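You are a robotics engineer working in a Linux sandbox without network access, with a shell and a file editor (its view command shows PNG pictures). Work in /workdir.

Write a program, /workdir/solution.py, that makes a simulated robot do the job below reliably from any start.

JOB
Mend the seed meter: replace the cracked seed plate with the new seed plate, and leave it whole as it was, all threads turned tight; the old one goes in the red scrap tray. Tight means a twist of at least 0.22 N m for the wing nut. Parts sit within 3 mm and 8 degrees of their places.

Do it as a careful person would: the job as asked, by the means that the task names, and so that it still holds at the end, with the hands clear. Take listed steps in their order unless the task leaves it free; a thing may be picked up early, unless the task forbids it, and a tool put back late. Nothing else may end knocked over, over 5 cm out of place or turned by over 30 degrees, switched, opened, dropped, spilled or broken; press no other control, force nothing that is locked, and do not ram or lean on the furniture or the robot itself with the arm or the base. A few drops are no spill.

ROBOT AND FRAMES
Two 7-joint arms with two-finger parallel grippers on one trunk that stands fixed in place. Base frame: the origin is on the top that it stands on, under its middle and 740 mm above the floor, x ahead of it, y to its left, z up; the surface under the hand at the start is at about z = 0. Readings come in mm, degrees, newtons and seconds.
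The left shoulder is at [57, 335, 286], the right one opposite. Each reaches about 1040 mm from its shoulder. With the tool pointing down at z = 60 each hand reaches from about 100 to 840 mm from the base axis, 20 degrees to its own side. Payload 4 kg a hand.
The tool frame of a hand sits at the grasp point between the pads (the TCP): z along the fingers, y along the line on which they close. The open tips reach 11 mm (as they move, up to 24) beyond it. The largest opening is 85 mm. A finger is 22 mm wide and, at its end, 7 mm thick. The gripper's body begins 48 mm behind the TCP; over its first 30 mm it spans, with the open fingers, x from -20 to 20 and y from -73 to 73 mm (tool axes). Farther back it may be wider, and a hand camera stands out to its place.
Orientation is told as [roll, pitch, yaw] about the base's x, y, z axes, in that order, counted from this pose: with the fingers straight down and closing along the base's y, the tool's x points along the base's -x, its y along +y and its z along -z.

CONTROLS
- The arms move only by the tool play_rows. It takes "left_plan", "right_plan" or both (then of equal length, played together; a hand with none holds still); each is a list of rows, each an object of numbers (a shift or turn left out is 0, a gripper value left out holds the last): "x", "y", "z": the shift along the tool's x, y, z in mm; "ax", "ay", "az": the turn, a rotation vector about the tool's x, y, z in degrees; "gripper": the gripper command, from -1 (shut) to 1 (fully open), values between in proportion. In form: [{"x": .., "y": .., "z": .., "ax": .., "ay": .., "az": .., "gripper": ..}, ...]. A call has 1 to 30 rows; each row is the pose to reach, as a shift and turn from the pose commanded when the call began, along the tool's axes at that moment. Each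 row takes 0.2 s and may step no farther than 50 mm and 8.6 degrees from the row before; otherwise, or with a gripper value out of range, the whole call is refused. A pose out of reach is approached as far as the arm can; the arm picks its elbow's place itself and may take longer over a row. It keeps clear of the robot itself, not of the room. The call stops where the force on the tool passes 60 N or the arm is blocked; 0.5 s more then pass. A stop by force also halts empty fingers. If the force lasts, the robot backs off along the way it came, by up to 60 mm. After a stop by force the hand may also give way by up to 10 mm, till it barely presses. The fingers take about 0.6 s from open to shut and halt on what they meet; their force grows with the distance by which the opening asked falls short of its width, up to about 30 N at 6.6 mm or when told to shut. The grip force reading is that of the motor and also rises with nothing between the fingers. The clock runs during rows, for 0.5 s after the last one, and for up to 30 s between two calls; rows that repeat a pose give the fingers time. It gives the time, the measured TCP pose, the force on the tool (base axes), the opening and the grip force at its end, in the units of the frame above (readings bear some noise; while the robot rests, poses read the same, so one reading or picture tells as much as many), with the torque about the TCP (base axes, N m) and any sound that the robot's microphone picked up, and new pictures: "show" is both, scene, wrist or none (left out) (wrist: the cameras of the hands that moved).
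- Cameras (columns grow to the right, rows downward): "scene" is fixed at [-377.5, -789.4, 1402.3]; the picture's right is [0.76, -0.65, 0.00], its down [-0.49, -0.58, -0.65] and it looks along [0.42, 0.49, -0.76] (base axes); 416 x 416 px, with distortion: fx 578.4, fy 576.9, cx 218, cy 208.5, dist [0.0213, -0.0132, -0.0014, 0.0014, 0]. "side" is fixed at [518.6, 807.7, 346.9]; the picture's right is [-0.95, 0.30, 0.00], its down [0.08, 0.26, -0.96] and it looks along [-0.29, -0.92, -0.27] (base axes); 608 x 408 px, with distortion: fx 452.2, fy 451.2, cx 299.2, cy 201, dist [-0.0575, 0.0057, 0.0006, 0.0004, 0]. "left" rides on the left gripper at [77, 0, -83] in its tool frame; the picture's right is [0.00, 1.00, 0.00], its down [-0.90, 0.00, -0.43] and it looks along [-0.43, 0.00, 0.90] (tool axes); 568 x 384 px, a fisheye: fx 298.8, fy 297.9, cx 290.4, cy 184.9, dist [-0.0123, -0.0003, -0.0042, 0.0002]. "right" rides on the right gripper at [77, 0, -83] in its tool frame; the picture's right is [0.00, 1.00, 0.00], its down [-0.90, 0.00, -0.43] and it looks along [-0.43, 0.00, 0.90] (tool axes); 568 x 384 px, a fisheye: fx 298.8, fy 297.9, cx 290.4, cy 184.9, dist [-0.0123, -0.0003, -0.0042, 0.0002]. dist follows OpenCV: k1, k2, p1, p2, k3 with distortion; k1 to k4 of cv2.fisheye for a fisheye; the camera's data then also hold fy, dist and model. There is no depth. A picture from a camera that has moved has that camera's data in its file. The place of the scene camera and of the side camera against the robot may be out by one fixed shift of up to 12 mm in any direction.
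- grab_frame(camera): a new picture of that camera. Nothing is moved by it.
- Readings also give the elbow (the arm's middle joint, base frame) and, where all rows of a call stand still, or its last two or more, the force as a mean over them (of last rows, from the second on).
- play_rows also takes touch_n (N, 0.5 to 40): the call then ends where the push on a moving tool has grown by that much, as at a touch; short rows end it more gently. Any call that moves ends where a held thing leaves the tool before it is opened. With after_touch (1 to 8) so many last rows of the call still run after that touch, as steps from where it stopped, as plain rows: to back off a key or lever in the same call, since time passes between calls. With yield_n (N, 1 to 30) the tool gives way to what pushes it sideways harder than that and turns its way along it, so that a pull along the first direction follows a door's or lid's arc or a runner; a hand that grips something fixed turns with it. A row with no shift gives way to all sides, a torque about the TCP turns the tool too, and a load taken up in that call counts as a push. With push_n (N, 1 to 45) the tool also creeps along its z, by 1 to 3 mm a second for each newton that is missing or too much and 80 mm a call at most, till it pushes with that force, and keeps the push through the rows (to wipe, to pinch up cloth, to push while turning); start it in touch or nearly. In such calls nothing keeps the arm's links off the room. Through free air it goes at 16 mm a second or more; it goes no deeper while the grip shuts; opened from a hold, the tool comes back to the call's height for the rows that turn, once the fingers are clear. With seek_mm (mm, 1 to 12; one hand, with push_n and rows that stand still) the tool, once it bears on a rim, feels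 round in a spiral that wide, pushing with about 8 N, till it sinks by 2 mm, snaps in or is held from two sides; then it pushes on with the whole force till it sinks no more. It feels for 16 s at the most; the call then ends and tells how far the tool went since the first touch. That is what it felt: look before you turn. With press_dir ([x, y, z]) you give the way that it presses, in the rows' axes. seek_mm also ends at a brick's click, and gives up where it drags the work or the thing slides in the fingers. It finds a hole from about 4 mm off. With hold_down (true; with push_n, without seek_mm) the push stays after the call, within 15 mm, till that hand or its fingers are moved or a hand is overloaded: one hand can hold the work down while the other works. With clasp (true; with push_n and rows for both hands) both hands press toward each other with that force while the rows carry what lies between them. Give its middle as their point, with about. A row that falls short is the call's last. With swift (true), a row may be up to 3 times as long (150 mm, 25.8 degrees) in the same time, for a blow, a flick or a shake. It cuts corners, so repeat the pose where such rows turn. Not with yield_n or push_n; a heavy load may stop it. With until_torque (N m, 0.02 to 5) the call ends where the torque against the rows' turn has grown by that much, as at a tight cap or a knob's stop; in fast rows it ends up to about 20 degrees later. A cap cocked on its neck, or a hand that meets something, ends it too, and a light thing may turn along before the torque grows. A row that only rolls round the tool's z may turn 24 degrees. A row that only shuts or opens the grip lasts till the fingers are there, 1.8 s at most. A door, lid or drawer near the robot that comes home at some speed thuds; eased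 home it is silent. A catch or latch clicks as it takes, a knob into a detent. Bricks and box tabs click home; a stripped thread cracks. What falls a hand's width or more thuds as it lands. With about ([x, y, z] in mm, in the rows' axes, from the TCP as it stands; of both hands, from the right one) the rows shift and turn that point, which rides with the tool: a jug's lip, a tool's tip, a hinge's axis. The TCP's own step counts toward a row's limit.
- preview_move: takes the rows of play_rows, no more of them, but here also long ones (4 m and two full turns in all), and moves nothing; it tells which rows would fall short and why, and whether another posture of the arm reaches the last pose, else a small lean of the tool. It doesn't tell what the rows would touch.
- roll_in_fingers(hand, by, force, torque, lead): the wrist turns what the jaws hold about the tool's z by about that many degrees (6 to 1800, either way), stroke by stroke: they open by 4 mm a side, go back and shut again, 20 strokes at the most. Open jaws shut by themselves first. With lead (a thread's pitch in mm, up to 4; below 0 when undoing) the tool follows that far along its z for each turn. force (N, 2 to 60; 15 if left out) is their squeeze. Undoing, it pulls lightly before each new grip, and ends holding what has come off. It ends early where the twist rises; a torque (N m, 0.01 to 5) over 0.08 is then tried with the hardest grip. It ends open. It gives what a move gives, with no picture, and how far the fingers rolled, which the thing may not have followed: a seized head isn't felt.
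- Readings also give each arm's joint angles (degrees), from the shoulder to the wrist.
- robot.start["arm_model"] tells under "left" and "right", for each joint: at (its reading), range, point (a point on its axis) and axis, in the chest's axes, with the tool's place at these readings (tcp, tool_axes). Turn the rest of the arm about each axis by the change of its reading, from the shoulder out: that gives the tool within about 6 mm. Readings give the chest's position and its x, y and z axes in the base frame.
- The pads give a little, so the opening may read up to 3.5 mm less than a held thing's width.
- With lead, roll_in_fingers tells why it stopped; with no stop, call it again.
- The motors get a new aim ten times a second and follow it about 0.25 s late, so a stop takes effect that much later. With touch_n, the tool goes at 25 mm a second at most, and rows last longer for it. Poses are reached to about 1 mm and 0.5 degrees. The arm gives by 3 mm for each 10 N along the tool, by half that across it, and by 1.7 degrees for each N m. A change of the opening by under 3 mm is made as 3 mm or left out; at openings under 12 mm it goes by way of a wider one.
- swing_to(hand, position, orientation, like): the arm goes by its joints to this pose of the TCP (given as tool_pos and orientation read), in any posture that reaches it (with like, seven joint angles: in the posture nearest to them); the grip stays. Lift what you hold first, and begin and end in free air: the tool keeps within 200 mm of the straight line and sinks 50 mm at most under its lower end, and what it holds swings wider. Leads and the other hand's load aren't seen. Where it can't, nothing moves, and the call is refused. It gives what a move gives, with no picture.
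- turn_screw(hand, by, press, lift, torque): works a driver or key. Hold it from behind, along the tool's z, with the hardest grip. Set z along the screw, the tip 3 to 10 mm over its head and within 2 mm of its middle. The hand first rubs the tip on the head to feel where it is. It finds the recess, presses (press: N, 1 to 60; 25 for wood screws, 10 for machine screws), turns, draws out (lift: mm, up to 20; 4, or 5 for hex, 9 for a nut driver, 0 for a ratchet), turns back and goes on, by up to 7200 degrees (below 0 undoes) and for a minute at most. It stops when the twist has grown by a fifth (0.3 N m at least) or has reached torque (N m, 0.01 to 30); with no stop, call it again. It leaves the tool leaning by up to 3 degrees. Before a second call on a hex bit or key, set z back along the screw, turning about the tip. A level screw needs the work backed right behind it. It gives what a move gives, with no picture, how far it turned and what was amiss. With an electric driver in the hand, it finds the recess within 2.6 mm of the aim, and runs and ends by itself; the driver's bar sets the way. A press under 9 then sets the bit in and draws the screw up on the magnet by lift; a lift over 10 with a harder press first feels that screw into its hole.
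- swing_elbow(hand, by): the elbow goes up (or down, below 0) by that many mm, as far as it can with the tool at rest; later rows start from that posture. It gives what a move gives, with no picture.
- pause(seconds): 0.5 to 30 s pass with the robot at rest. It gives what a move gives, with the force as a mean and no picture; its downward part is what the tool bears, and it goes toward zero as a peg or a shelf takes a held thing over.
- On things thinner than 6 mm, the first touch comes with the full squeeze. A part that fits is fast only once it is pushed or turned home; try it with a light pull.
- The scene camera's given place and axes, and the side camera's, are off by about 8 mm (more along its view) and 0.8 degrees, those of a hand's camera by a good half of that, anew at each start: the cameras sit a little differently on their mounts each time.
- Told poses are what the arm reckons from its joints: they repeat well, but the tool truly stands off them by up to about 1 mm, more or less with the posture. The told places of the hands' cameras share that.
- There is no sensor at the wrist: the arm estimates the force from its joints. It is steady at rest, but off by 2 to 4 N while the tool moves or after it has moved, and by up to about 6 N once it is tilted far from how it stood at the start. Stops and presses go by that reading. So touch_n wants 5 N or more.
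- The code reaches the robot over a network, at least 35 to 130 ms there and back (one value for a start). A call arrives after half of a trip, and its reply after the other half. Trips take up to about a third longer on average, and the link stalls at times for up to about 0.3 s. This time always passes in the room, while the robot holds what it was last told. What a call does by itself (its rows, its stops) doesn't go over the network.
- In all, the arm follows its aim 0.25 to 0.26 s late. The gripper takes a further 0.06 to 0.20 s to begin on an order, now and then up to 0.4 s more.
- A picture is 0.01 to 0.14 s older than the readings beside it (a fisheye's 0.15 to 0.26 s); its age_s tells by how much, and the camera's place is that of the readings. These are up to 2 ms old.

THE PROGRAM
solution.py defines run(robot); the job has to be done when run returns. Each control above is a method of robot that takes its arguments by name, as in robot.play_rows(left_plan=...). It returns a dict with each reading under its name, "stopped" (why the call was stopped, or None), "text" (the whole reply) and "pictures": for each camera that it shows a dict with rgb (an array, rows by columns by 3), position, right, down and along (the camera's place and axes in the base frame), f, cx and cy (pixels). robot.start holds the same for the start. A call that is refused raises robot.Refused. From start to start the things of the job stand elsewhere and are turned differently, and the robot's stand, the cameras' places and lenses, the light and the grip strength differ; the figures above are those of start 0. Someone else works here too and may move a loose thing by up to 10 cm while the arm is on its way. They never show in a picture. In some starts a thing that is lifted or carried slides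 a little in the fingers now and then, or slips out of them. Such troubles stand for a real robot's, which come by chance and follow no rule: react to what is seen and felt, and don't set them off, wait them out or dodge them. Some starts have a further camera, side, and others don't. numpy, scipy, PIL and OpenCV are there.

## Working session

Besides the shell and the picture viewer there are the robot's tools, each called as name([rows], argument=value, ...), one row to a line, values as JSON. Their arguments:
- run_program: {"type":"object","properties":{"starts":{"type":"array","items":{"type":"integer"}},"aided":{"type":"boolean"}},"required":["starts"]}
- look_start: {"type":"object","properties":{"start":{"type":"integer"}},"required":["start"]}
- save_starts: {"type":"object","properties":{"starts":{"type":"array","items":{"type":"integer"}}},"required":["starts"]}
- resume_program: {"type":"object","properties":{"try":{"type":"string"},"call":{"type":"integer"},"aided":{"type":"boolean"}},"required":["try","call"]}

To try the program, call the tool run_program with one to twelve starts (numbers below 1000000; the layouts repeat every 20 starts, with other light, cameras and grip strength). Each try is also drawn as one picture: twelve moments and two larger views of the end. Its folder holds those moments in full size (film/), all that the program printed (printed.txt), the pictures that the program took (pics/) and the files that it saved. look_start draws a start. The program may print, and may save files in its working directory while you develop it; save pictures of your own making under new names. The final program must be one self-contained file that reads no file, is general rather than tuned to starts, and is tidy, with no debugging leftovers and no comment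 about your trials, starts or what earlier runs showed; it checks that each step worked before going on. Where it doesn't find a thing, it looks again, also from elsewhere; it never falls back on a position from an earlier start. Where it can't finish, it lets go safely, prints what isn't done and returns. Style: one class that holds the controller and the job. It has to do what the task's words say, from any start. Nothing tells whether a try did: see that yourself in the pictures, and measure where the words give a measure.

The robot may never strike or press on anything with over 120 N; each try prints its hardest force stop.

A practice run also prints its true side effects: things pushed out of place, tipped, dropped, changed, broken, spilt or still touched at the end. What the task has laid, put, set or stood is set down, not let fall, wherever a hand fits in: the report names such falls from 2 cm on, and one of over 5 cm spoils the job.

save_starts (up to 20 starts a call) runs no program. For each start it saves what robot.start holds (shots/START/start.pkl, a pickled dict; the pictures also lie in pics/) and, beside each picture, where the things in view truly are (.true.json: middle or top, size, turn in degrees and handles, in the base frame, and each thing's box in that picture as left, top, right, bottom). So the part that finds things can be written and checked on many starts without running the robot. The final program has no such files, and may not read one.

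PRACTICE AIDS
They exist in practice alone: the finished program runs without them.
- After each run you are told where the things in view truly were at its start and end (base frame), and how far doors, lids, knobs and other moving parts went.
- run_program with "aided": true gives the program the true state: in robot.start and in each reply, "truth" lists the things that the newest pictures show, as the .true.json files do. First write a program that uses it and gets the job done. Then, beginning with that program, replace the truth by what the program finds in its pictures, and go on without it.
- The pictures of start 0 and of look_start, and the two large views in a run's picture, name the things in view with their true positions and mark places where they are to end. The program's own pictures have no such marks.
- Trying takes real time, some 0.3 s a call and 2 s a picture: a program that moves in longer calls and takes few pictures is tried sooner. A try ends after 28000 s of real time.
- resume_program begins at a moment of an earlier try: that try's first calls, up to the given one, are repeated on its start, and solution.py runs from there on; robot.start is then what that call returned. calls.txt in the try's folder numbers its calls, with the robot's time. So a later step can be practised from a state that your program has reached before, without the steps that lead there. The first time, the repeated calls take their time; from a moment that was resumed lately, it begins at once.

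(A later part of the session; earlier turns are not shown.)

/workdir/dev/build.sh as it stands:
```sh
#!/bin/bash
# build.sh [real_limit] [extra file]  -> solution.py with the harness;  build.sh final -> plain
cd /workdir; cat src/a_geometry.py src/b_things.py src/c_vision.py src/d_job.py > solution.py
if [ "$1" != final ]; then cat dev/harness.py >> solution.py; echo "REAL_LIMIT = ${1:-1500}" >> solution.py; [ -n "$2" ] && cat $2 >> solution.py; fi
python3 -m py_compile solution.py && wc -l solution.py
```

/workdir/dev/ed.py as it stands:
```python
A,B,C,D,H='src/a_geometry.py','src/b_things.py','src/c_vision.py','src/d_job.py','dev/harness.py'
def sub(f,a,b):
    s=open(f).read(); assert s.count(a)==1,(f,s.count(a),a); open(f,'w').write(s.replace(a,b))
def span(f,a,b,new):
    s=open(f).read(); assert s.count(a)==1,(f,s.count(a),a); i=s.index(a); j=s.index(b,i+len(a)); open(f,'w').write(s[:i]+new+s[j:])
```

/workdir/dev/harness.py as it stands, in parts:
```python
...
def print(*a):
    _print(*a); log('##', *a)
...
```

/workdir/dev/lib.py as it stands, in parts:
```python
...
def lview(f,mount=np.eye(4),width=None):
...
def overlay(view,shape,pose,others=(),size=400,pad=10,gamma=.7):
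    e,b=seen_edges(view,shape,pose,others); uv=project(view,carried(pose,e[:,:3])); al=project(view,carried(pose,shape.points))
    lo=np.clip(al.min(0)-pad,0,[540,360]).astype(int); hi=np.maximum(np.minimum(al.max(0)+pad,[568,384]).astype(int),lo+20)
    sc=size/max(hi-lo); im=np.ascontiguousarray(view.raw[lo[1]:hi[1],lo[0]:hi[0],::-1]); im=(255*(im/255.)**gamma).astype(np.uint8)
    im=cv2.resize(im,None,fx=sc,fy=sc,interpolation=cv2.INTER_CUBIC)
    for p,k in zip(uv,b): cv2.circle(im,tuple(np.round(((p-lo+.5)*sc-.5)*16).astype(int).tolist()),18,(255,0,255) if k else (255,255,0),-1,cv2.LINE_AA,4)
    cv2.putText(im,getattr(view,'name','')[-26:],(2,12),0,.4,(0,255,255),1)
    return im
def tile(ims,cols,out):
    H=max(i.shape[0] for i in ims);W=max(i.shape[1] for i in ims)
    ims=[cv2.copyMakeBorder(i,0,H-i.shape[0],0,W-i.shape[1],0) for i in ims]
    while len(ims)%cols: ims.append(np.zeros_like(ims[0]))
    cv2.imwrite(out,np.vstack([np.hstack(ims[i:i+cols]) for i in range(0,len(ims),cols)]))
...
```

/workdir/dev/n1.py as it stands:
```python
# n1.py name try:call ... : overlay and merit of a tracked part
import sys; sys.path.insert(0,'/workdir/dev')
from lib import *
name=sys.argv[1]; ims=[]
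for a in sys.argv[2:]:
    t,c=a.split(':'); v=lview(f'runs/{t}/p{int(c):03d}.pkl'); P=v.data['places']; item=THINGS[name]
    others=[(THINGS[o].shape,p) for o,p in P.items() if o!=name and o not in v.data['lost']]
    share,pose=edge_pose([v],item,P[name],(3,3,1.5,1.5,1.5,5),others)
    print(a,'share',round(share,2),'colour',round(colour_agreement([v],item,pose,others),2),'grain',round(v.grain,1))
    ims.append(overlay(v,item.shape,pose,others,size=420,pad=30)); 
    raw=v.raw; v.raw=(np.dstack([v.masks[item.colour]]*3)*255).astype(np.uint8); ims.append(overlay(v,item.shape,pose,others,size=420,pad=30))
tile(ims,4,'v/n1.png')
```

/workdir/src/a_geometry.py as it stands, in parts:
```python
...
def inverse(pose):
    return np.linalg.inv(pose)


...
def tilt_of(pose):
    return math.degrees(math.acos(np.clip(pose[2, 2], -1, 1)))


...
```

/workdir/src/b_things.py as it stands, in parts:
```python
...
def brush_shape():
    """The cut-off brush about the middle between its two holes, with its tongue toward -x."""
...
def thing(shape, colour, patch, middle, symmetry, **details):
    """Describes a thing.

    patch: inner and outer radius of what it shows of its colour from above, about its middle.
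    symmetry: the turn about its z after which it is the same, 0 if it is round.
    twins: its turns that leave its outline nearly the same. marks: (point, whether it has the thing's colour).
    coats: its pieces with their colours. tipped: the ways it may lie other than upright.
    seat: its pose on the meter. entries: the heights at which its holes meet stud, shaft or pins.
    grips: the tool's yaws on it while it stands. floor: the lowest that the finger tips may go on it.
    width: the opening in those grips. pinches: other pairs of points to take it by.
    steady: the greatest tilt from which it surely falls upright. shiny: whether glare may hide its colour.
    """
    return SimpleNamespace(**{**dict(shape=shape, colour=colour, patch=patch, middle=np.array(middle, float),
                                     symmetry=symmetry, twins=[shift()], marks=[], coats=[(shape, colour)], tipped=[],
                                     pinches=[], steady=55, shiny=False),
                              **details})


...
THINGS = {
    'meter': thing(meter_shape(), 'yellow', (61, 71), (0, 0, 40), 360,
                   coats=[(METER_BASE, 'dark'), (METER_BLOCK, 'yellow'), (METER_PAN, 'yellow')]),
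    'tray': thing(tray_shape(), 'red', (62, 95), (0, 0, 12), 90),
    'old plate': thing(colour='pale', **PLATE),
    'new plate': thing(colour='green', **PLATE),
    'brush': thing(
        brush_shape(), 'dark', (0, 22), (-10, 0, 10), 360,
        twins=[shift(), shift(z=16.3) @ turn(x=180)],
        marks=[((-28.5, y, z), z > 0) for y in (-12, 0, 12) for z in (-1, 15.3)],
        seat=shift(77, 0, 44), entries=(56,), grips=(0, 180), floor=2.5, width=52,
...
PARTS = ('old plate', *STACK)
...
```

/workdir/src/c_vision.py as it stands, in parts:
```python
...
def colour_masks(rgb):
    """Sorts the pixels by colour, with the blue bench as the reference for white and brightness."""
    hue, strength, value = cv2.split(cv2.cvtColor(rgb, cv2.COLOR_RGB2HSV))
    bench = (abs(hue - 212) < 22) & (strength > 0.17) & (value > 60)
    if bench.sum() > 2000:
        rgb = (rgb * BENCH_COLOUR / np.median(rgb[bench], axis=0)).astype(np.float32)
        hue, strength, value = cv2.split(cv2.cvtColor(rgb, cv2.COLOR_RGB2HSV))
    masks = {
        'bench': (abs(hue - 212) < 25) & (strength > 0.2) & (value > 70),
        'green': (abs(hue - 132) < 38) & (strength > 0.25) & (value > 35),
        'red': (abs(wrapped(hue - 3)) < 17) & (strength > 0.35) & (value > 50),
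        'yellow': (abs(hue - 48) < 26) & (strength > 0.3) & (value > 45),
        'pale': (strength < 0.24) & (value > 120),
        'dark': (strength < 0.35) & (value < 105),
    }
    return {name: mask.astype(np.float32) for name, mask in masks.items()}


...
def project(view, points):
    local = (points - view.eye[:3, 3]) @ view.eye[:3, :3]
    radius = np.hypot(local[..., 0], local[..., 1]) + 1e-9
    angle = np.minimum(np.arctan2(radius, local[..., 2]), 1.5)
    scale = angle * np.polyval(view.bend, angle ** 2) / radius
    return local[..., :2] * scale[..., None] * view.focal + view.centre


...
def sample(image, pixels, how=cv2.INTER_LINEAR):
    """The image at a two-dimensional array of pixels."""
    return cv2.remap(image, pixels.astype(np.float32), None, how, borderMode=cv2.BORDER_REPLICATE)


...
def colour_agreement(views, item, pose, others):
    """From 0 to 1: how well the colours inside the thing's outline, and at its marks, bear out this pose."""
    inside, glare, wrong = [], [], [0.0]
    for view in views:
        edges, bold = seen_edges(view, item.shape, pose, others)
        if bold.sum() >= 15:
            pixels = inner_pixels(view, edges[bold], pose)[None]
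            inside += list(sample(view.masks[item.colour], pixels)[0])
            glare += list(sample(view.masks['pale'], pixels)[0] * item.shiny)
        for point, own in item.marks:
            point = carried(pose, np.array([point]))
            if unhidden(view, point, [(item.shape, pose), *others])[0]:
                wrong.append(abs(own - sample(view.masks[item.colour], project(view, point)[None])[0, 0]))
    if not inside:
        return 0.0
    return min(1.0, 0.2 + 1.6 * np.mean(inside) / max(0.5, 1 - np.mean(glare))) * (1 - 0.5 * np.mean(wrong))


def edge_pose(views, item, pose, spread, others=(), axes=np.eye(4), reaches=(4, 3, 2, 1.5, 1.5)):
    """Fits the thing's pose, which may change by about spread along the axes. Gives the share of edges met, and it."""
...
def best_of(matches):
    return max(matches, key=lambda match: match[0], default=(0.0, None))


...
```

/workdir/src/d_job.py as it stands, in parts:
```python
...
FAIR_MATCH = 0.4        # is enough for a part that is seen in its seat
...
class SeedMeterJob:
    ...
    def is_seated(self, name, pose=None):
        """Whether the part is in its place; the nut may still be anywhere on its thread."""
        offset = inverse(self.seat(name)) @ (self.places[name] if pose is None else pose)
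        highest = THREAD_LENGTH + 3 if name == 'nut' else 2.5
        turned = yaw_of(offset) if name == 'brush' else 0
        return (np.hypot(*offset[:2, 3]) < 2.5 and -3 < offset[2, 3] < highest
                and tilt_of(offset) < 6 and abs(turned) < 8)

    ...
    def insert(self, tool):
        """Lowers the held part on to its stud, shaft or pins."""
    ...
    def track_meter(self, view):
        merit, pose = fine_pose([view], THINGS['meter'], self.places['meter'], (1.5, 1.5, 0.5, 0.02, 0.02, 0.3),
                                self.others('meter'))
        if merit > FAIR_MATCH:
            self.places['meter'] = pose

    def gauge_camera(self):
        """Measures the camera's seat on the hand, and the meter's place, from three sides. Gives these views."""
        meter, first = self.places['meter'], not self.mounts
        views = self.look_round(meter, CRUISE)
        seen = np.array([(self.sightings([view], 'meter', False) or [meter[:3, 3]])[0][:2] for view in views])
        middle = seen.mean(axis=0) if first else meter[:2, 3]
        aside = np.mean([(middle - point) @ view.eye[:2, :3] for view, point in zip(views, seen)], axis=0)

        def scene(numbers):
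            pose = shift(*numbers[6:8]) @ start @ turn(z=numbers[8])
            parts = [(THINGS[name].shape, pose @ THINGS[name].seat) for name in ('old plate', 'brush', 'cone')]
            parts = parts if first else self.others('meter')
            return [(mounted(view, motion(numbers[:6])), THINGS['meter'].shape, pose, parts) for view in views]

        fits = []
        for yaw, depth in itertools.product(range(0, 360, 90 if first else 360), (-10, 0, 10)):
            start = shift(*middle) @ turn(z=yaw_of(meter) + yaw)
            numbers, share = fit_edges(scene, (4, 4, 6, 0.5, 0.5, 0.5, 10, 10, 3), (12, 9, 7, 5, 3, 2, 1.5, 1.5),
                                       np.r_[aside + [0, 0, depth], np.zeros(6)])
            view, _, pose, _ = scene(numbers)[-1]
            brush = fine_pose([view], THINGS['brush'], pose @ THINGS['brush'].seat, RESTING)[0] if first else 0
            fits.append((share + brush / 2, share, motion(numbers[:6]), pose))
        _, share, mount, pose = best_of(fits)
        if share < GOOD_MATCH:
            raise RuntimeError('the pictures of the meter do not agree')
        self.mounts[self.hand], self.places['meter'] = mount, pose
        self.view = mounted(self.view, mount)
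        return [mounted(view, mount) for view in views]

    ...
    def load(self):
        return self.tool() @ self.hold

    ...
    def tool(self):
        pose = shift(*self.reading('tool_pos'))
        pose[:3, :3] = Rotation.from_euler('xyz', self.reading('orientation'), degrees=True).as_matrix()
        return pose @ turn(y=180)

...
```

```bash
cd /workdir; python3 - <<'EOF'
import pickle, numpy as np
rows=pickle.load(open('/tmp/b1.pk','rb'))
for k in (1,2,3):
    U=[r[3][0]+k*(r[3][0]-r[3][2]) for r in rows if r[2] or 'start95' in r[0]]; D=[r[3][0]+k*(r[3][0]-r[3][2]) for r in rows if not r[2] and 'start95' not in r[0]]
    print(k,np.percentile(U,[50,90,99,100]).round(),np.sort(D)[:4].round())
EOF
cat > /tmp/e6.py <<'EOF'
import sys; sys.path.insert(0, '/workdir/dev')
from ed import *
sub(C, """        'dark': (strength < 0.35) & (value < 105),
""", """        'dark': (strength < 0.35) & (value < 105),
        'glare': (strength < 0.24) & (value >= 105),
        'cream': 3 * rgb[..., 0] - 2 * rgb[..., 2] > 140,
""")
sub(C, "sample(view.masks['pale'], pixels)[0] * item.shiny", "sample(view.masks['glare'], pixels)[0] * item.shiny")
sub(C, """        for point, own in item.marks:
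""", """        for point, is_cream in item.marks:
""")
sub(C, "wrong.append(abs(own - sample(view.masks[item.colour], project(view, point)[None])[0, 0]))",
       "wrong.append(abs(is_cream - sample(view.masks['cream'], project(view, point)[None])[0, 0]))")
sub(B, "marks: (point, whether it has the thing's colour).", "marks: (point, whether it is cream there).")
sub(B, "marks=[((-28.5, y, z), z > 0) for", "marks=[((-28.5, y, z), z < 0) for")
sub(B, "brush_shape(), 'dark', (0, 22), (-10, 0, 10), 360,\n", "brush_shape(), 'dark', (0, 22), (-10, 0, 10), 360, shiny=True,\n")
sub(D, """        if merit > FAIR_MATCH:
            self.places['meter'] = pose
""", """        if merit > FAIR_MATCH:
            self.correct_meter(pose)

    def correct_meter(self, pose):
        \"\"\"Takes a better measure of the meter's place, which goes for the parts in their seats too.\"\"\"
        change = pose @ inverse(self.places['meter'])
        for name in [name for name in self.places if name == 'meter' or name in PARTS and self.is_seated(name)]:
            self.places[name] = change @ self.places[name]
""")
sub(D, """        self.mounts[self.hand], self.places['meter'] = mount, pose
""", """        self.mounts[self.hand] = mount
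        self.correct_meter(pose)
""")
EOF
python3 /tmp/e6.py; python3 dev/n1.py brush 026_start95:98 026_start95:154 026_start95:158 014_start4:233 021_start12:227 021_start12:242 021_start23:193
```

```text
1 [ 71.  79.  97. 100.] [139. 164. 221. 223.]
2 [ 68.  76.  94. 112.] [158. 194. 279. 284.]
3 [ 66.  73.  89. 126.] [176. 223. 337. 346.]
026_start95:98 share 0.97 colour 1.0 grain 3.4
026_start95:154 share 0.94 colour 1.0 grain 3.6
026_start95:158 share 0.92 colour 0.62 grain 3.7
014_start4:233 share 0.88 colour 1.0 grain 4.9
021_start12:227 share 0.85 colour 0.62 grain 5.5
021_start12:242 share 0.8 colour 0.86 grain 5.4
021_start23:193 share 0.66 colour 1.0 grain 5.6
```

```bash
cd /workdir; cat > dev/b2.py <<'EOF'
import sys; sys.path.insert(0,'/workdir/dev')
from lib import *
item=THINGS['brush']; ims=[]
for a in sys.argv[1:]:
    t,c=a.split(':'); v=lview(f'runs/{t}/p{int(c):03d}.pkl'); P=v.data['places']
    g=P['brush'] if v.data['held']!='brush' else v.tool@v.data['hold']
    others=[(THINGS[o].shape,p) for o,p in P.items() if o!='brush' and o not in v.data['lost']]
    out=[]
    for tw in item.twins:
        s,p=edge_pose([v],item,g@tw,(3,3,1.5,1.5,1.5,5),others); out.append((s*colour_agreement([v],item,p,others),s,p))
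    print(a,v.data['who'][-30:],[f'tilt {tilt_of(p):.0f} merit {m:.2f} share {s:.2f}' for m,s,p in out])
    ims.append(overlay(v,item.shape,best_of(out)[2],others,size=330,pad=20))
tile(ims,4,'v/n1.png')
EOF
python3 dev/b2.py 026_start95:154 026_start95:158 014_start4:233 021_start12:227 021_start12:238 021_start12:242 021_start23:193
```

```text
026_start95:154 carry>approach>look>look ['tilt 3 merit 0.94 share 0.94', 'tilt 178 merit 0.57 share 0.91']
026_start95:158 carry>approach>look>look ['tilt 177 merit 0.58 share 0.92', 'tilt 3 merit 0.97 share 0.97']
014_start4:233 bring>approach>look>look ['tilt 157 merit 0.88 share 0.88', 'tilt 23 merit 0.56 share 0.89']
021_start12:227 carry>approach>look>look ['tilt 25 merit 0.53 share 0.85', 'tilt 155 merit 0.82 share 0.82']
021_start12:238 carry>approach>look>look ['tilt 26 merit 0.52 share 0.83', 'tilt 155 merit 0.96 share 0.96']
021_start12:242 carry>approach>look>look ['tilt 155 merit 0.68 share 0.80', 'tilt 26 merit 0.63 share 0.68']
021_start23:193 carry>approach>look>look ['tilt 158 merit 0.66 share 0.66', 'tilt 23 merit 0.59 share 0.71']
```

View /workdir/v/n1.png

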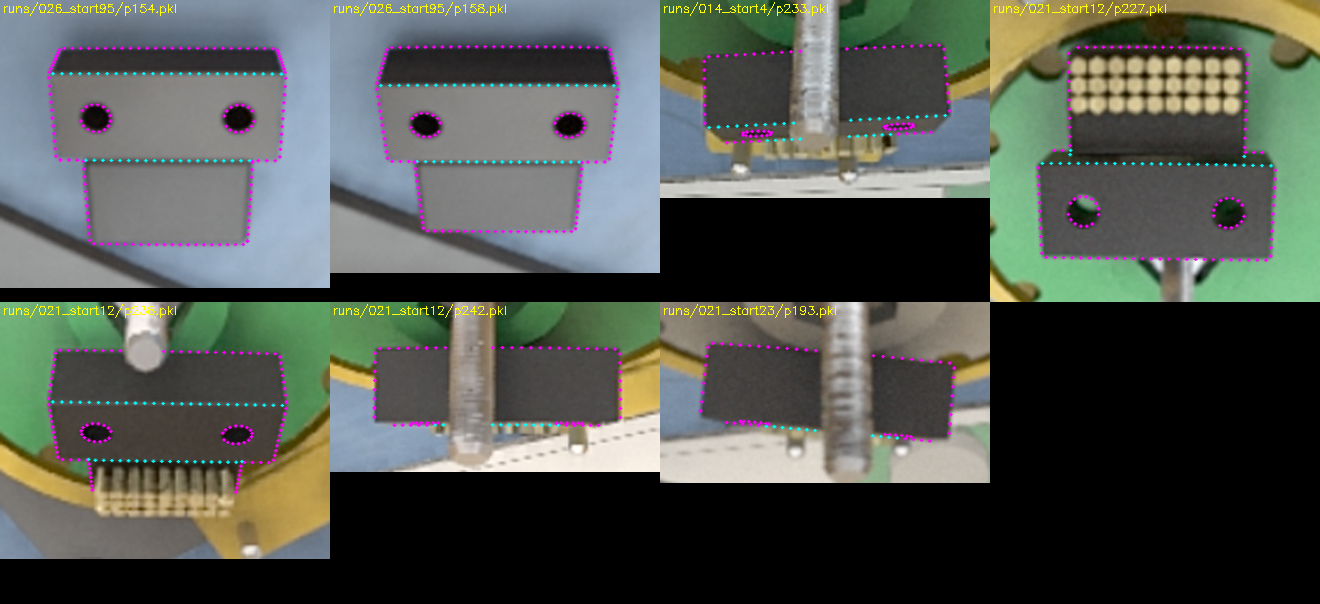

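```bash
cd /workdir; dev/build.sh 4000; awk 'length > 120 {print FILENAME": "FNR": "length}' src/*.py; cp -r src src_bak_1200
```

```text
1724 solution.py
```

run_program(starts=[1099,2200,3301,4402,5503,6604,7705,8806,9907,11008,12109,13210], aided=false)

```text
start 1099: the program ran to its end; ended at 578 s after 272 calls; force stops 0; side effects: none; picture: runs/027_start1099/film.png
truly, at the start (base frame, mm): seed plate middle [246.0, 278.0, 11.0], turned -60.0 degrees; cut-off brush middle [355.0, 50.0, 51.0], turned -90.0 degrees; hub cone middle [290.0, 50.0, 68.0], turned -90.0 degrees; wing nut middle [290.0, 50.0, 89.0], turned -90.0 degrees; cracked seed plate middle [290.0, 50.0, 47.0], turned -90.0 degrees; red scrap tray top [310.0, -240.0, 4.0], turned -90.0 degrees; leaflet middle [581.0, -41.0, 133.0], turned -89.0 degrees; oil bottle middle [654.0, 670.0, 109.0], turned -113.0 degrees; red scrap tray middle [310.0, -240.0, 13.0], turned -90.0 degrees
truly, at the end (base frame, mm): seed plate middle [291.0, 50.0, 47.0], turned -90.0 degrees; cut-off brush middle [355.0, 50.0, 51.0], turned -90.0 degrees; hub cone middle [291.0, 51.0, 68.0], turned -91.0 degrees; wing nut middle [290.0, 50.0, 89.0], turned -15.0 degrees; cracked seed plate middle [311.0, -239.0, 15.0], turned -90.0 degrees; red scrap tray top [310.0, -240.0, 4.0], turned -90.0 degrees; red scrap tray middle [310.0, -240.0, 13.0], turned -90.0 degrees
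The seed meter is mended.
sim 578.2 real 1011 calls 272

start 2200: the program ran to its end; ended at 546 s after 266 calls; force stops 0; side effects: none; picture: runs/027_start2200/film.png
truly, at the start (base frame, mm): seed plate middle [243.0, 305.0, 11.0], turned 145.0 degrees; cut-off brush middle [354.0, 50.0, 51.0], turned -90.0 degrees; hub cone middle [290.0, 50.0, 68.0], turned -90.0 degrees; wing nut middle [290.0, 50.0, 89.0], turned -90.0 degrees; cracked seed plate middle [290.0, 50.0, 47.0], turned -90.0 degrees; red scrap tray top [310.0, -240.0, 4.0], turned -90.0 degrees; leaflet middle [601.0, -11.0, 133.0], turned -91.0 degrees; red scrap tray middle [310.0, -240.0, 13.0], turned -90.0 degrees; oil bottle middle [665.0, -450.0, 109.0], turned -84.0 degrees
truly, at the end (base frame, mm): seed plate middle [290.0, 50.0, 47.0], turned 150.0 degrees; cut-off brush middle [354.0, 49.0, 51.0], turned -90.0 degrees; hub cone middle [290.0, 49.0, 68.0], turned -91.0 degrees; wing nut middle [290.0, 50.0, 89.0], turned -2.0 degrees; cracked seed plate middle [311.0, -239.0, 15.0], turned -90.0 degrees; red scrap tray top [310.0, -240.0, 4.0], turned -90.0 degrees; leaflet middle [601.0, -11.0, 133.0], turned -91.0 degrees
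The seed meter is mended.
sim 546.2 real 945 calls 266

start 3301: the program ran to its end; ended at 573 s after 276 calls; force stops 0; side effects: none; picture: runs/027_start3301/film.png
truly, at the start (base frame, mm): seed plate middle [240.0, 218.0, 11.0], turned -43.0 degrees; cut-off brush middle [354.0, 0.0, 51.0], turned -90.0 degrees; hub cone middle [290.0, 0.0, 68.0], turned -90.0 degrees; wing nut middle [290.0, 0.0, 89.0], turned -90.0 degrees; cracked seed plate middle [290.0, 0.0, 47.0], turned -90.0 degrees; red scrap tray top [310.0, -290.0, 4.0], turned -90.0 degrees; leaflet middle [562.0, -122.0, 133.0], turned -90.0 degrees; red scrap tray middle [310.0, -290.0, 13.0], turned -90.0 degrees; oil bottle middle [665.0, -500.0, 109.0], turned -84.0 degrees
truly, at the end (base frame, mm): seed plate middle [289.0, 0.0, 47.0], turned -30.0 degrees; cut-off brush middle [355.0, 0.0, 51.0], turned -90.0 degrees; hub cone middle [290.0, -1.0, 68.0], turned -91.0 degrees; wing nut middle [290.0, 0.0, 89.0], turned -16.0 degrees; cracked seed plate middle [312.0, -290.0, 15.0], turned -90.0 degrees; red scrap tray top [310.0, -290.0, 4.0], turned -90.0 degrees
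The seed meter is mended.
sim 572.5 real 1067 calls 276

start 4402: the program ran to its end; ended at 1041 s after 479 calls; force stops 0; side effects: none; picture: runs/027_start4402/film.png
truly, at the start (base frame, mm): seed plate middle [242.0, 229.0, 11.0], turned 110.0 degrees; cut-off brush middle [354.0, 0.0, 51.0], turned -90.0 degrees; hub cone middle [290.0, 0.0, 68.0], turned -90.0 degrees; wing nut middle [290.0, 0.0, 89.0], turned -90.0 degrees; cracked seed plate middle [290.0, 0.0, 47.0], turned -90.0 degrees; red scrap tray top [310.0, -290.0, 4.0], turned -90.0 degrees; leaflet middle [592.0, -60.0, 133.0], turned -84.0 degrees; red scrap tray middle [310.0, -290.0, 13.0], turned -90.0 degrees
truly, at the end (base frame, mm): seed plate middle [290.0, 1.0, 47.0], turned 90.0 degrees; cut-off brush middle [354.0, -1.0, 51.0], turned -90.0 degrees; hub cone middle [290.0, 0.0, 68.0], turned 66.0 degrees; wing nut middle [290.0, 0.0, 89.0], turned 48.0 degrees; cracked seed plate middle [311.0, -289.0, 15.0], turned -90.0 degrees; red scrap tray top [310.0, -290.0, 4.0], turned -90.0 degrees; leaflet middle [592.0, -60.0, 133.0], turned -84.0 degrees
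fit the cone: the cone slipped out of the fingers
put on and tighten the wing nut: the nut slipped out of the fingers
put on and tighten the wing nut: the nut slipped out of the fingers
put on and tighten the wing nut: the nut slipped out of the fingers
The seed meter is mended.
sim 1041.1 real 1901 calls 479

start 5503: the program ran to its end; ended at 675 s after 327 calls; force stops 0; side effects: none; picture: runs/027_start5503/film.png
truly, at the start (base frame, mm): seed plate middle [129.0, 171.0, 11.0], turned -16.0 degrees; cut-off brush middle [354.0, -50.0, 51.0], turned -90.0 degrees; hub cone middle [290.0, -50.0, 68.0], turned -90.0 degrees; wing nut middle [290.0, -50.0, 89.0], turned -90.0 degrees; cracked seed plate middle [290.0, -50.0, 47.0], turned -90.0 degrees; red scrap tray top [310.0, -340.0, 4.0], turned -90.0 degrees; leaflet middle [572.0, -138.0, 133.0], turned -78.0 degrees; red scrap tray middle [310.0, -340.0, 13.0], turned -90.0 degrees; oil bottle middle [665.0, -550.0, 109.0], turned -84.0 degrees
truly, at the end (base frame, mm): seed plate middle [290.0, -50.0, 47.0], turned -30.0 degrees; cut-off brush middle [354.0, -50.0, 51.0], turned -90.0 degrees; hub cone middle [289.0, -51.0, 68.0], turned -90.0 degrees; wing nut middle [290.0, -50.0, 89.0], turned -14.0 degrees; cracked seed plate middle [311.0, -339.0, 15.0], turned -91.0 degrees; red scrap tray top [310.0, -340.0, 4.0], turned -90.0 degrees
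put on and tighten the wing nut: the nut slipped out of the fingers
The seed meter is mended.
sim 674.9 real 1250 calls 327

start 6604: the program ran to its end; ended at 678 s after 225 calls; force stops 0; side effects: none; picture: runs/027_start6604/film.png
truly, at the start (base frame, mm): seed plate middle [72.0, 144.0, 11.0], turned 119.0 degrees; cut-off brush middle [304.0, -50.0, 51.0], turned -90.0 degrees; hub cone middle [240.0, -50.0, 68.0], turned -90.0 degrees; wing nut middle [240.0, -50.0, 89.0], turned -90.0 degrees; cracked seed plate middle [240.0, -50.0, 47.0], turned -90.0 degrees; red scrap tray top [260.0, -340.0, 4.0], turned -90.0 degrees; oil bottle middle [615.0, -550.0, 109.0], turned -84.0 degrees; squeeze bottle middle [592.0, -670.0, 86.0], turned -71.0 degrees; leaflet middle [515.0, -56.0, 133.0], turned -77.0 degrees; red scrap tray middle [260.0, -340.0, 13.0], turned -90.0 degrees
truly, at the end (base frame, mm): seed plate middle [72.0, 144.0, 11.0], turned 119.0 degrees; cut-off brush middle [304.0, -50.0, 51.0], turned -90.0 degrees; hub cone middle [239.0, 145.0, 10.0], turned -90.0 degrees; wing nut middle [184.0, 11.0, 16.0], turned 9.0 degrees; cracked seed plate middle [240.0, -50.0, 47.0], turned -90.0 degrees; red scrap tray top [260.0, -340.0, 4.0], turned -90.0 degrees; leaflet middle [515.0, -56.0, 133.0], turned -77.0 degrees
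take off the wing nut: the nut slipped out of the fingers
take off the wing nut: no way is seen to take the nut
take off the wing nut: no way is seen to take the nut
take off the wing nut: no way is seen to take the nut
take off the wing nut: no way is seen to take the nut
take off the wing nut: no way is seen to take the nut
take off the wing nut: no way is seen to take the nut
take off the wing nut: no way is seen to take the nut
take off the wing nut: no way is seen to take the nut
take off the wing nut: no way is seen to take the nut
take off the wing nut: no way is seen to take the nut
take off the wing nut: no way is seen to take the nut
take off the wing nut: no way is seen to take the nut
take off the wing nut: no way is seen to take the nut
take off the wing nut: no way is seen to take the nut
take off the wing nut: no way is seen to take the nut
take off the wing nut: no way is seen to take the nut
take off the wing nut: no way is seen to take the nut
take off the wing nut: no way is seen to take the nut
take off the wing nut: no way is seen to take the nut
Not done: take off the wing nut, take off the cone, take off the brush, put the cracked plate in the scrap tray, fit the new plate, fit the brush, fit the cone, put on and tighten the wing nut, check the work
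sim 677.8 real 1278 calls 225

start 7705: the program ran to its end; ended at 521 s after 257 calls; force stops 0; side effects: none; picture: runs/027_start7705/film.png
truly, at the start (base frame, mm): seed plate middle [328.0, 414.0, 11.0], turned 171.0 degrees; cut-off brush middle [355.0, 50.0, 51.0], turned -90.0 degrees; hub cone middle [290.0, 50.0, 68.0], turned -90.0 degrees; wing nut middle [290.0, 50.0, 89.0], turned -90.0 degrees; cracked seed plate middle [290.0, 50.0, 47.0], turned -90.0 degrees; red scrap tray top [310.0, -240.0, 4.0], turned -90.0 degrees; leaflet middle [548.0, -14.0, 133.0], turned -97.0 degrees; red scrap tray middle [310.0, -240.0, 13.0], turned -90.0 degrees
truly, at the end (base frame, mm): seed plate middle [291.0, 50.0, 47.0], turned 150.0 degrees; cut-off brush middle [354.0, 50.0, 51.0], turned -90.0 degrees; hub cone middle [290.0, 50.0, 68.0], turned -91.0 degrees; wing nut middle [290.0, 50.0, 89.0], turned 0.0 degrees; cracked seed plate middle [309.0, -241.0, 15.0], turned -90.0 degrees; red scrap tray top [310.0, -240.0, 4.0], turned -90.0 degrees; leaflet middle [548.0, -14.0, 133.0], turned -97.0 degrees
The seed meter is mended.
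sim 520.8 real 998 calls 257

start 8806: the program ran to its end; ended at 557 s after 273 calls; force stops 0; side effects: none; picture: runs/027_start8806/film.png
truly, at the start (base frame, mm): seed plate middle [164.0, 170.0, 11.0], turned -118.0 degrees; cut-off brush middle [354.0, -50.0, 51.0], turned -90.0 degrees; hub cone middle [290.0, -50.0, 68.0], turned -90.0 degrees; wing nut middle [290.0, -50.0, 89.0], turned -90.0 degrees; cracked seed plate middle [290.0, -50.0, 47.0], turned -90.0 degrees; red scrap tray top [310.0, -340.0, 4.0], turned -90.0 degrees; leaflet middle [534.0, 69.0, 133.0], turned -89.0 degrees; red scrap tray middle [310.0, -340.0, 13.0], turned -90.0 degrees; oil bottle middle [665.0, -550.0, 109.0], turned -84.0 degrees
truly, at the end (base frame, mm): seed plate middle [291.0, -50.0, 47.0], turned -90.0 degrees; cut-off brush middle [354.0, -50.0, 51.0], turned -90.0 degrees; hub cone middle [290.0, -50.0, 68.0], turned -91.0 degrees; wing nut middle [290.0, -50.0, 89.0], turned -3.0 degrees; cracked seed plate middle [311.0, -340.0, 15.0], turned -90.0 degrees; red scrap tray top [310.0, -340.0, 4.0], turned -90.0 degrees; leaflet middle [534.0, 69.0, 133.0], turned -89.0 degrees
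The seed meter is mended.
sim 556.8 real 978 calls 273

start 9907: the program ran to its end; ended at 546 s after 260 calls; force stops 0; side effects: none; picture: runs/027_start9907/film.png
truly, at the start (base frame, mm): seed plate middle [275.0, 247.0, 11.0], turned 4.0 degrees; cut-off brush middle [354.0, 50.0, 51.0], turned -90.0 degrees; hub cone middle [290.0, 50.0, 68.0], turned -90.0 degrees; wing nut middle [290.0, 50.0, 89.0], turned -90.0 degrees; cracked seed plate middle [290.0, 50.0, 47.0], turned -90.0 degrees; red scrap tray top [310.0, -240.0, 4.0], turned -90.0 degrees; leaflet middle [555.0, 83.0, 133.0], turned -77.0 degrees; red scrap tray middle [310.0, -240.0, 13.0], turned -90.0 degrees; oil bottle middle [654.0, 670.0, 109.0], turned -113.0 degrees
truly, at the end (base frame, mm): seed plate middle [290.0, 49.0, 47.0], turned 30.0 degrees; cut-off brush middle [354.0, 50.0, 51.0], turned -90.0 degrees; hub cone middle [289.0, 50.0, 68.0], turned -91.0 degrees; wing nut middle [290.0, 50.0, 89.0], turned -69.0 degrees; cracked seed plate middle [308.0, -241.0, 15.0], turned -90.0 degrees; red scrap tray top [310.0, -240.0, 4.0], turned -90.0 degrees; red scrap tray middle [310.0, -240.0, 13.0], turned -90.0 degrees; leaflet middle [555.0, 83.0, 133.0], turned -77.0 degrees
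The seed meter is mended.
sim 546.1 real 1003 calls 260

start 11008: the program ran to its end; ended at 587 s after 279 calls; force stops 0; side effects: none; picture: runs/027_start11008/film.png
truly, at the start (base frame, mm): seed plate middle [217.0, 417.0, 11.0], turned -12.0 degrees; cut-off brush middle [355.0, 100.0, 51.0], turned -90.0 degrees; hub cone middle [290.0, 100.0, 68.0], turned -90.0 degrees; wing nut middle [290.0, 100.0, 89.0], turned -90.0 degrees; cracked seed plate middle [290.0, 100.0, 47.0], turned -90.0 degrees; red scrap tray top [310.0, -190.0, 4.0], turned -90.0 degrees; leaflet middle [579.0, 122.0, 133.0], turned -84.0 degrees; red scrap tray middle [310.0, -190.0, 13.0], turned -90.0 degrees; oil bottle middle [654.0, 720.0, 109.0], turned -113.0 degrees; oil bottle middle [665.0, -400.0, 109.0], turned -84.0 degrees
truly, at the end (base frame, mm): seed plate middle [289.0, 100.0, 47.0], turned -30.0 degrees; cut-off brush middle [355.0, 100.0, 51.0], turned -90.0 degrees; hub cone middle [289.0, 100.0, 68.0], turned -91.0 degrees; wing nut middle [290.0, 100.0, 89.0], turned 24.0 degrees; cracked seed plate middle [308.0, -191.0, 15.0], turned -91.0 degrees; red scrap tray top [310.0, -190.0, 4.0], turned -90.0 degrees; leaflet middle [579.0, 122.0, 133.0], turned -84.0 degrees
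fit the new plate: the new plate slipped out of the fingers
The seed meter is mended.
sim 586.8 real 1051 calls 279

start 12109: the program ran to its end; ended at 516 s after 266 calls; force stops 0; side effects: none; picture: runs/027_start12109/film.png
truly, at the start (base frame, mm): seed plate middle [301.0, 266.0, 11.0], turned -122.0 degrees; cut-off brush middle [304.0, 0.0, 51.0], turned -90.0 degrees; hub cone middle [240.0, 0.0, 68.0], turned -90.0 degrees; wing nut middle [240.0, 0.0, 89.0], turned -90.0 degrees; cracked seed plate middle [240.0, 0.0, 47.0], turned -90.0 degrees; red scrap tray top [260.0, -290.0, 4.0], turned -90.0 degrees; leaflet middle [548.0, -62.0, 133.0], turned -84.0 degrees; red scrap tray middle [260.0, -290.0, 13.0], turned -90.0 degrees
truly, at the end (base frame, mm): seed plate middle [240.0, 0.0, 47.0], turned -150.0 degrees; cut-off brush middle [304.0, 0.0, 51.0], turned -90.0 degrees; hub cone middle [239.0, -1.0, 68.0], turned -90.0 degrees; wing nut middle [240.0, 0.0, 89.0], turned -10.0 degrees; cracked seed plate middle [261.0, -290.0, 15.0], turned -90.0 degrees; red scrap tray top [260.0, -290.0, 4.0], turned -90.0 degrees; leaflet middle [548.0, -62.0, 133.0], turned -84.0 degrees
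The seed meter is mended.
sim 516.4 real 941 calls 266

start 13210: the program ran to its end; ended at 549 s after 265 calls; force stops 0; side effects: none; picture: runs/027_start13210/film.png
truly, at the start (base frame, mm): seed plate middle [217.0, 289.0, 11.0], turned 101.0 degrees; cut-off brush middle [355.0, 50.0, 51.0], turned -90.0 degrees; hub cone middle [290.0, 50.0, 68.0], turned -90.0 degrees; wing nut middle [290.0, 50.0, 89.0], turned -90.0 degrees; cracked seed plate middle [290.0, 50.0, 47.0], turned -90.0 degrees; red scrap tray top [310.0, -240.0, 4.0], turned -90.0 degrees; leaflet middle [552.0, 163.0, 133.0], turned -72.0 degrees; red scrap tray middle [310.0, -240.0, 13.0], turned -90.0 degrees
truly, at the end (base frame, mm): seed plate middle [290.0, 51.0, 47.0], turned 90.0 degrees; cut-off brush middle [354.0, 51.0, 51.0], turned -90.0 degrees; hub cone middle [290.0, 50.0, 68.0], turned -91.0 degrees; wing nut middle [290.0, 50.0, 89.0], turned -59.0 degrees; cracked seed plate middle [311.0, -242.0, 15.0], turned -90.0 degrees; red scrap tray top [310.0, -240.0, 4.0], turned -90.0 degrees; red scrap tray middle [310.0, -240.0, 13.0], turned -90.0 degrees
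The seed meter is mended.
sim 548.9 real 989 calls 265
```

```bash
cd /workdir; ls; ls runs | tail -15; wc -l src/*.py; cat dev/build.sh; ls runs/027_start6604 | head -50
```

```text
__pycache__
dev
old
pics
runs
shots
solution.py
src
src_bak_0630
src_bak_0845
src_bak_1000
src_bak_1130
src_bak_1200
start0
v
026_start96
026_start97
026_start98
027_start1099
027_start11008
027_start12109
027_start13210
027_start2200
027_start3301
027_start4402
027_start5503
027_start6604
027_start7705
027_start8806
027_start9907
  180 src/a_geometry.py
  198 src/b_things.py
  341 src/c_vision.py
  929 src/d_job.py
 1648 total
#!/bin/bash
# build.sh [real_limit] [extra file]  -> solution.py with the harness;  build.sh final -> plain
cd /workdir; cat src/a_geometry.py src/b_things.py src/c_vision.py src/d_job.py > solution.py
if [ "$1" != final ]; then cat dev/harness.py >> solution.py; echo "REAL_LIMIT = ${1:-1500}" >> solution.py; [ -n "$2" ] && cat $2 >> solution.py; fi
python3 -m py_compile solution.py && wc -l solution.py
calls.txt
film
film.png
log.txt
p006.pkl
p010.pkl
p012.pkl
p014.pkl
p016.pkl
p050.pkl
p052.pkl
p060.pkl
p062.pkl
p064.pkl
p067.pkl
p071.pkl
p073.pkl
p075.pkl
p080.pkl
p084.pkl
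p086.pkl
p088.pkl
p092.pkl
p094.pkl
p096.pkl
p100.pkl
p102.pkl
p104.pkl
p108.pkl
p110.pkl
p112.pkl
p116.pkl
p118.pkl
p120.pkl
p124.pkl
p126.pkl
p128.pkl
p132.pkl
p134.pkl
p136.pkl
p140.pkl
p142.pkl
p144.pkl
p148.pkl
p150.pkl
p152.pkl
p156.pkl
p158.pkl
p160.pkl
p164.pkl
```

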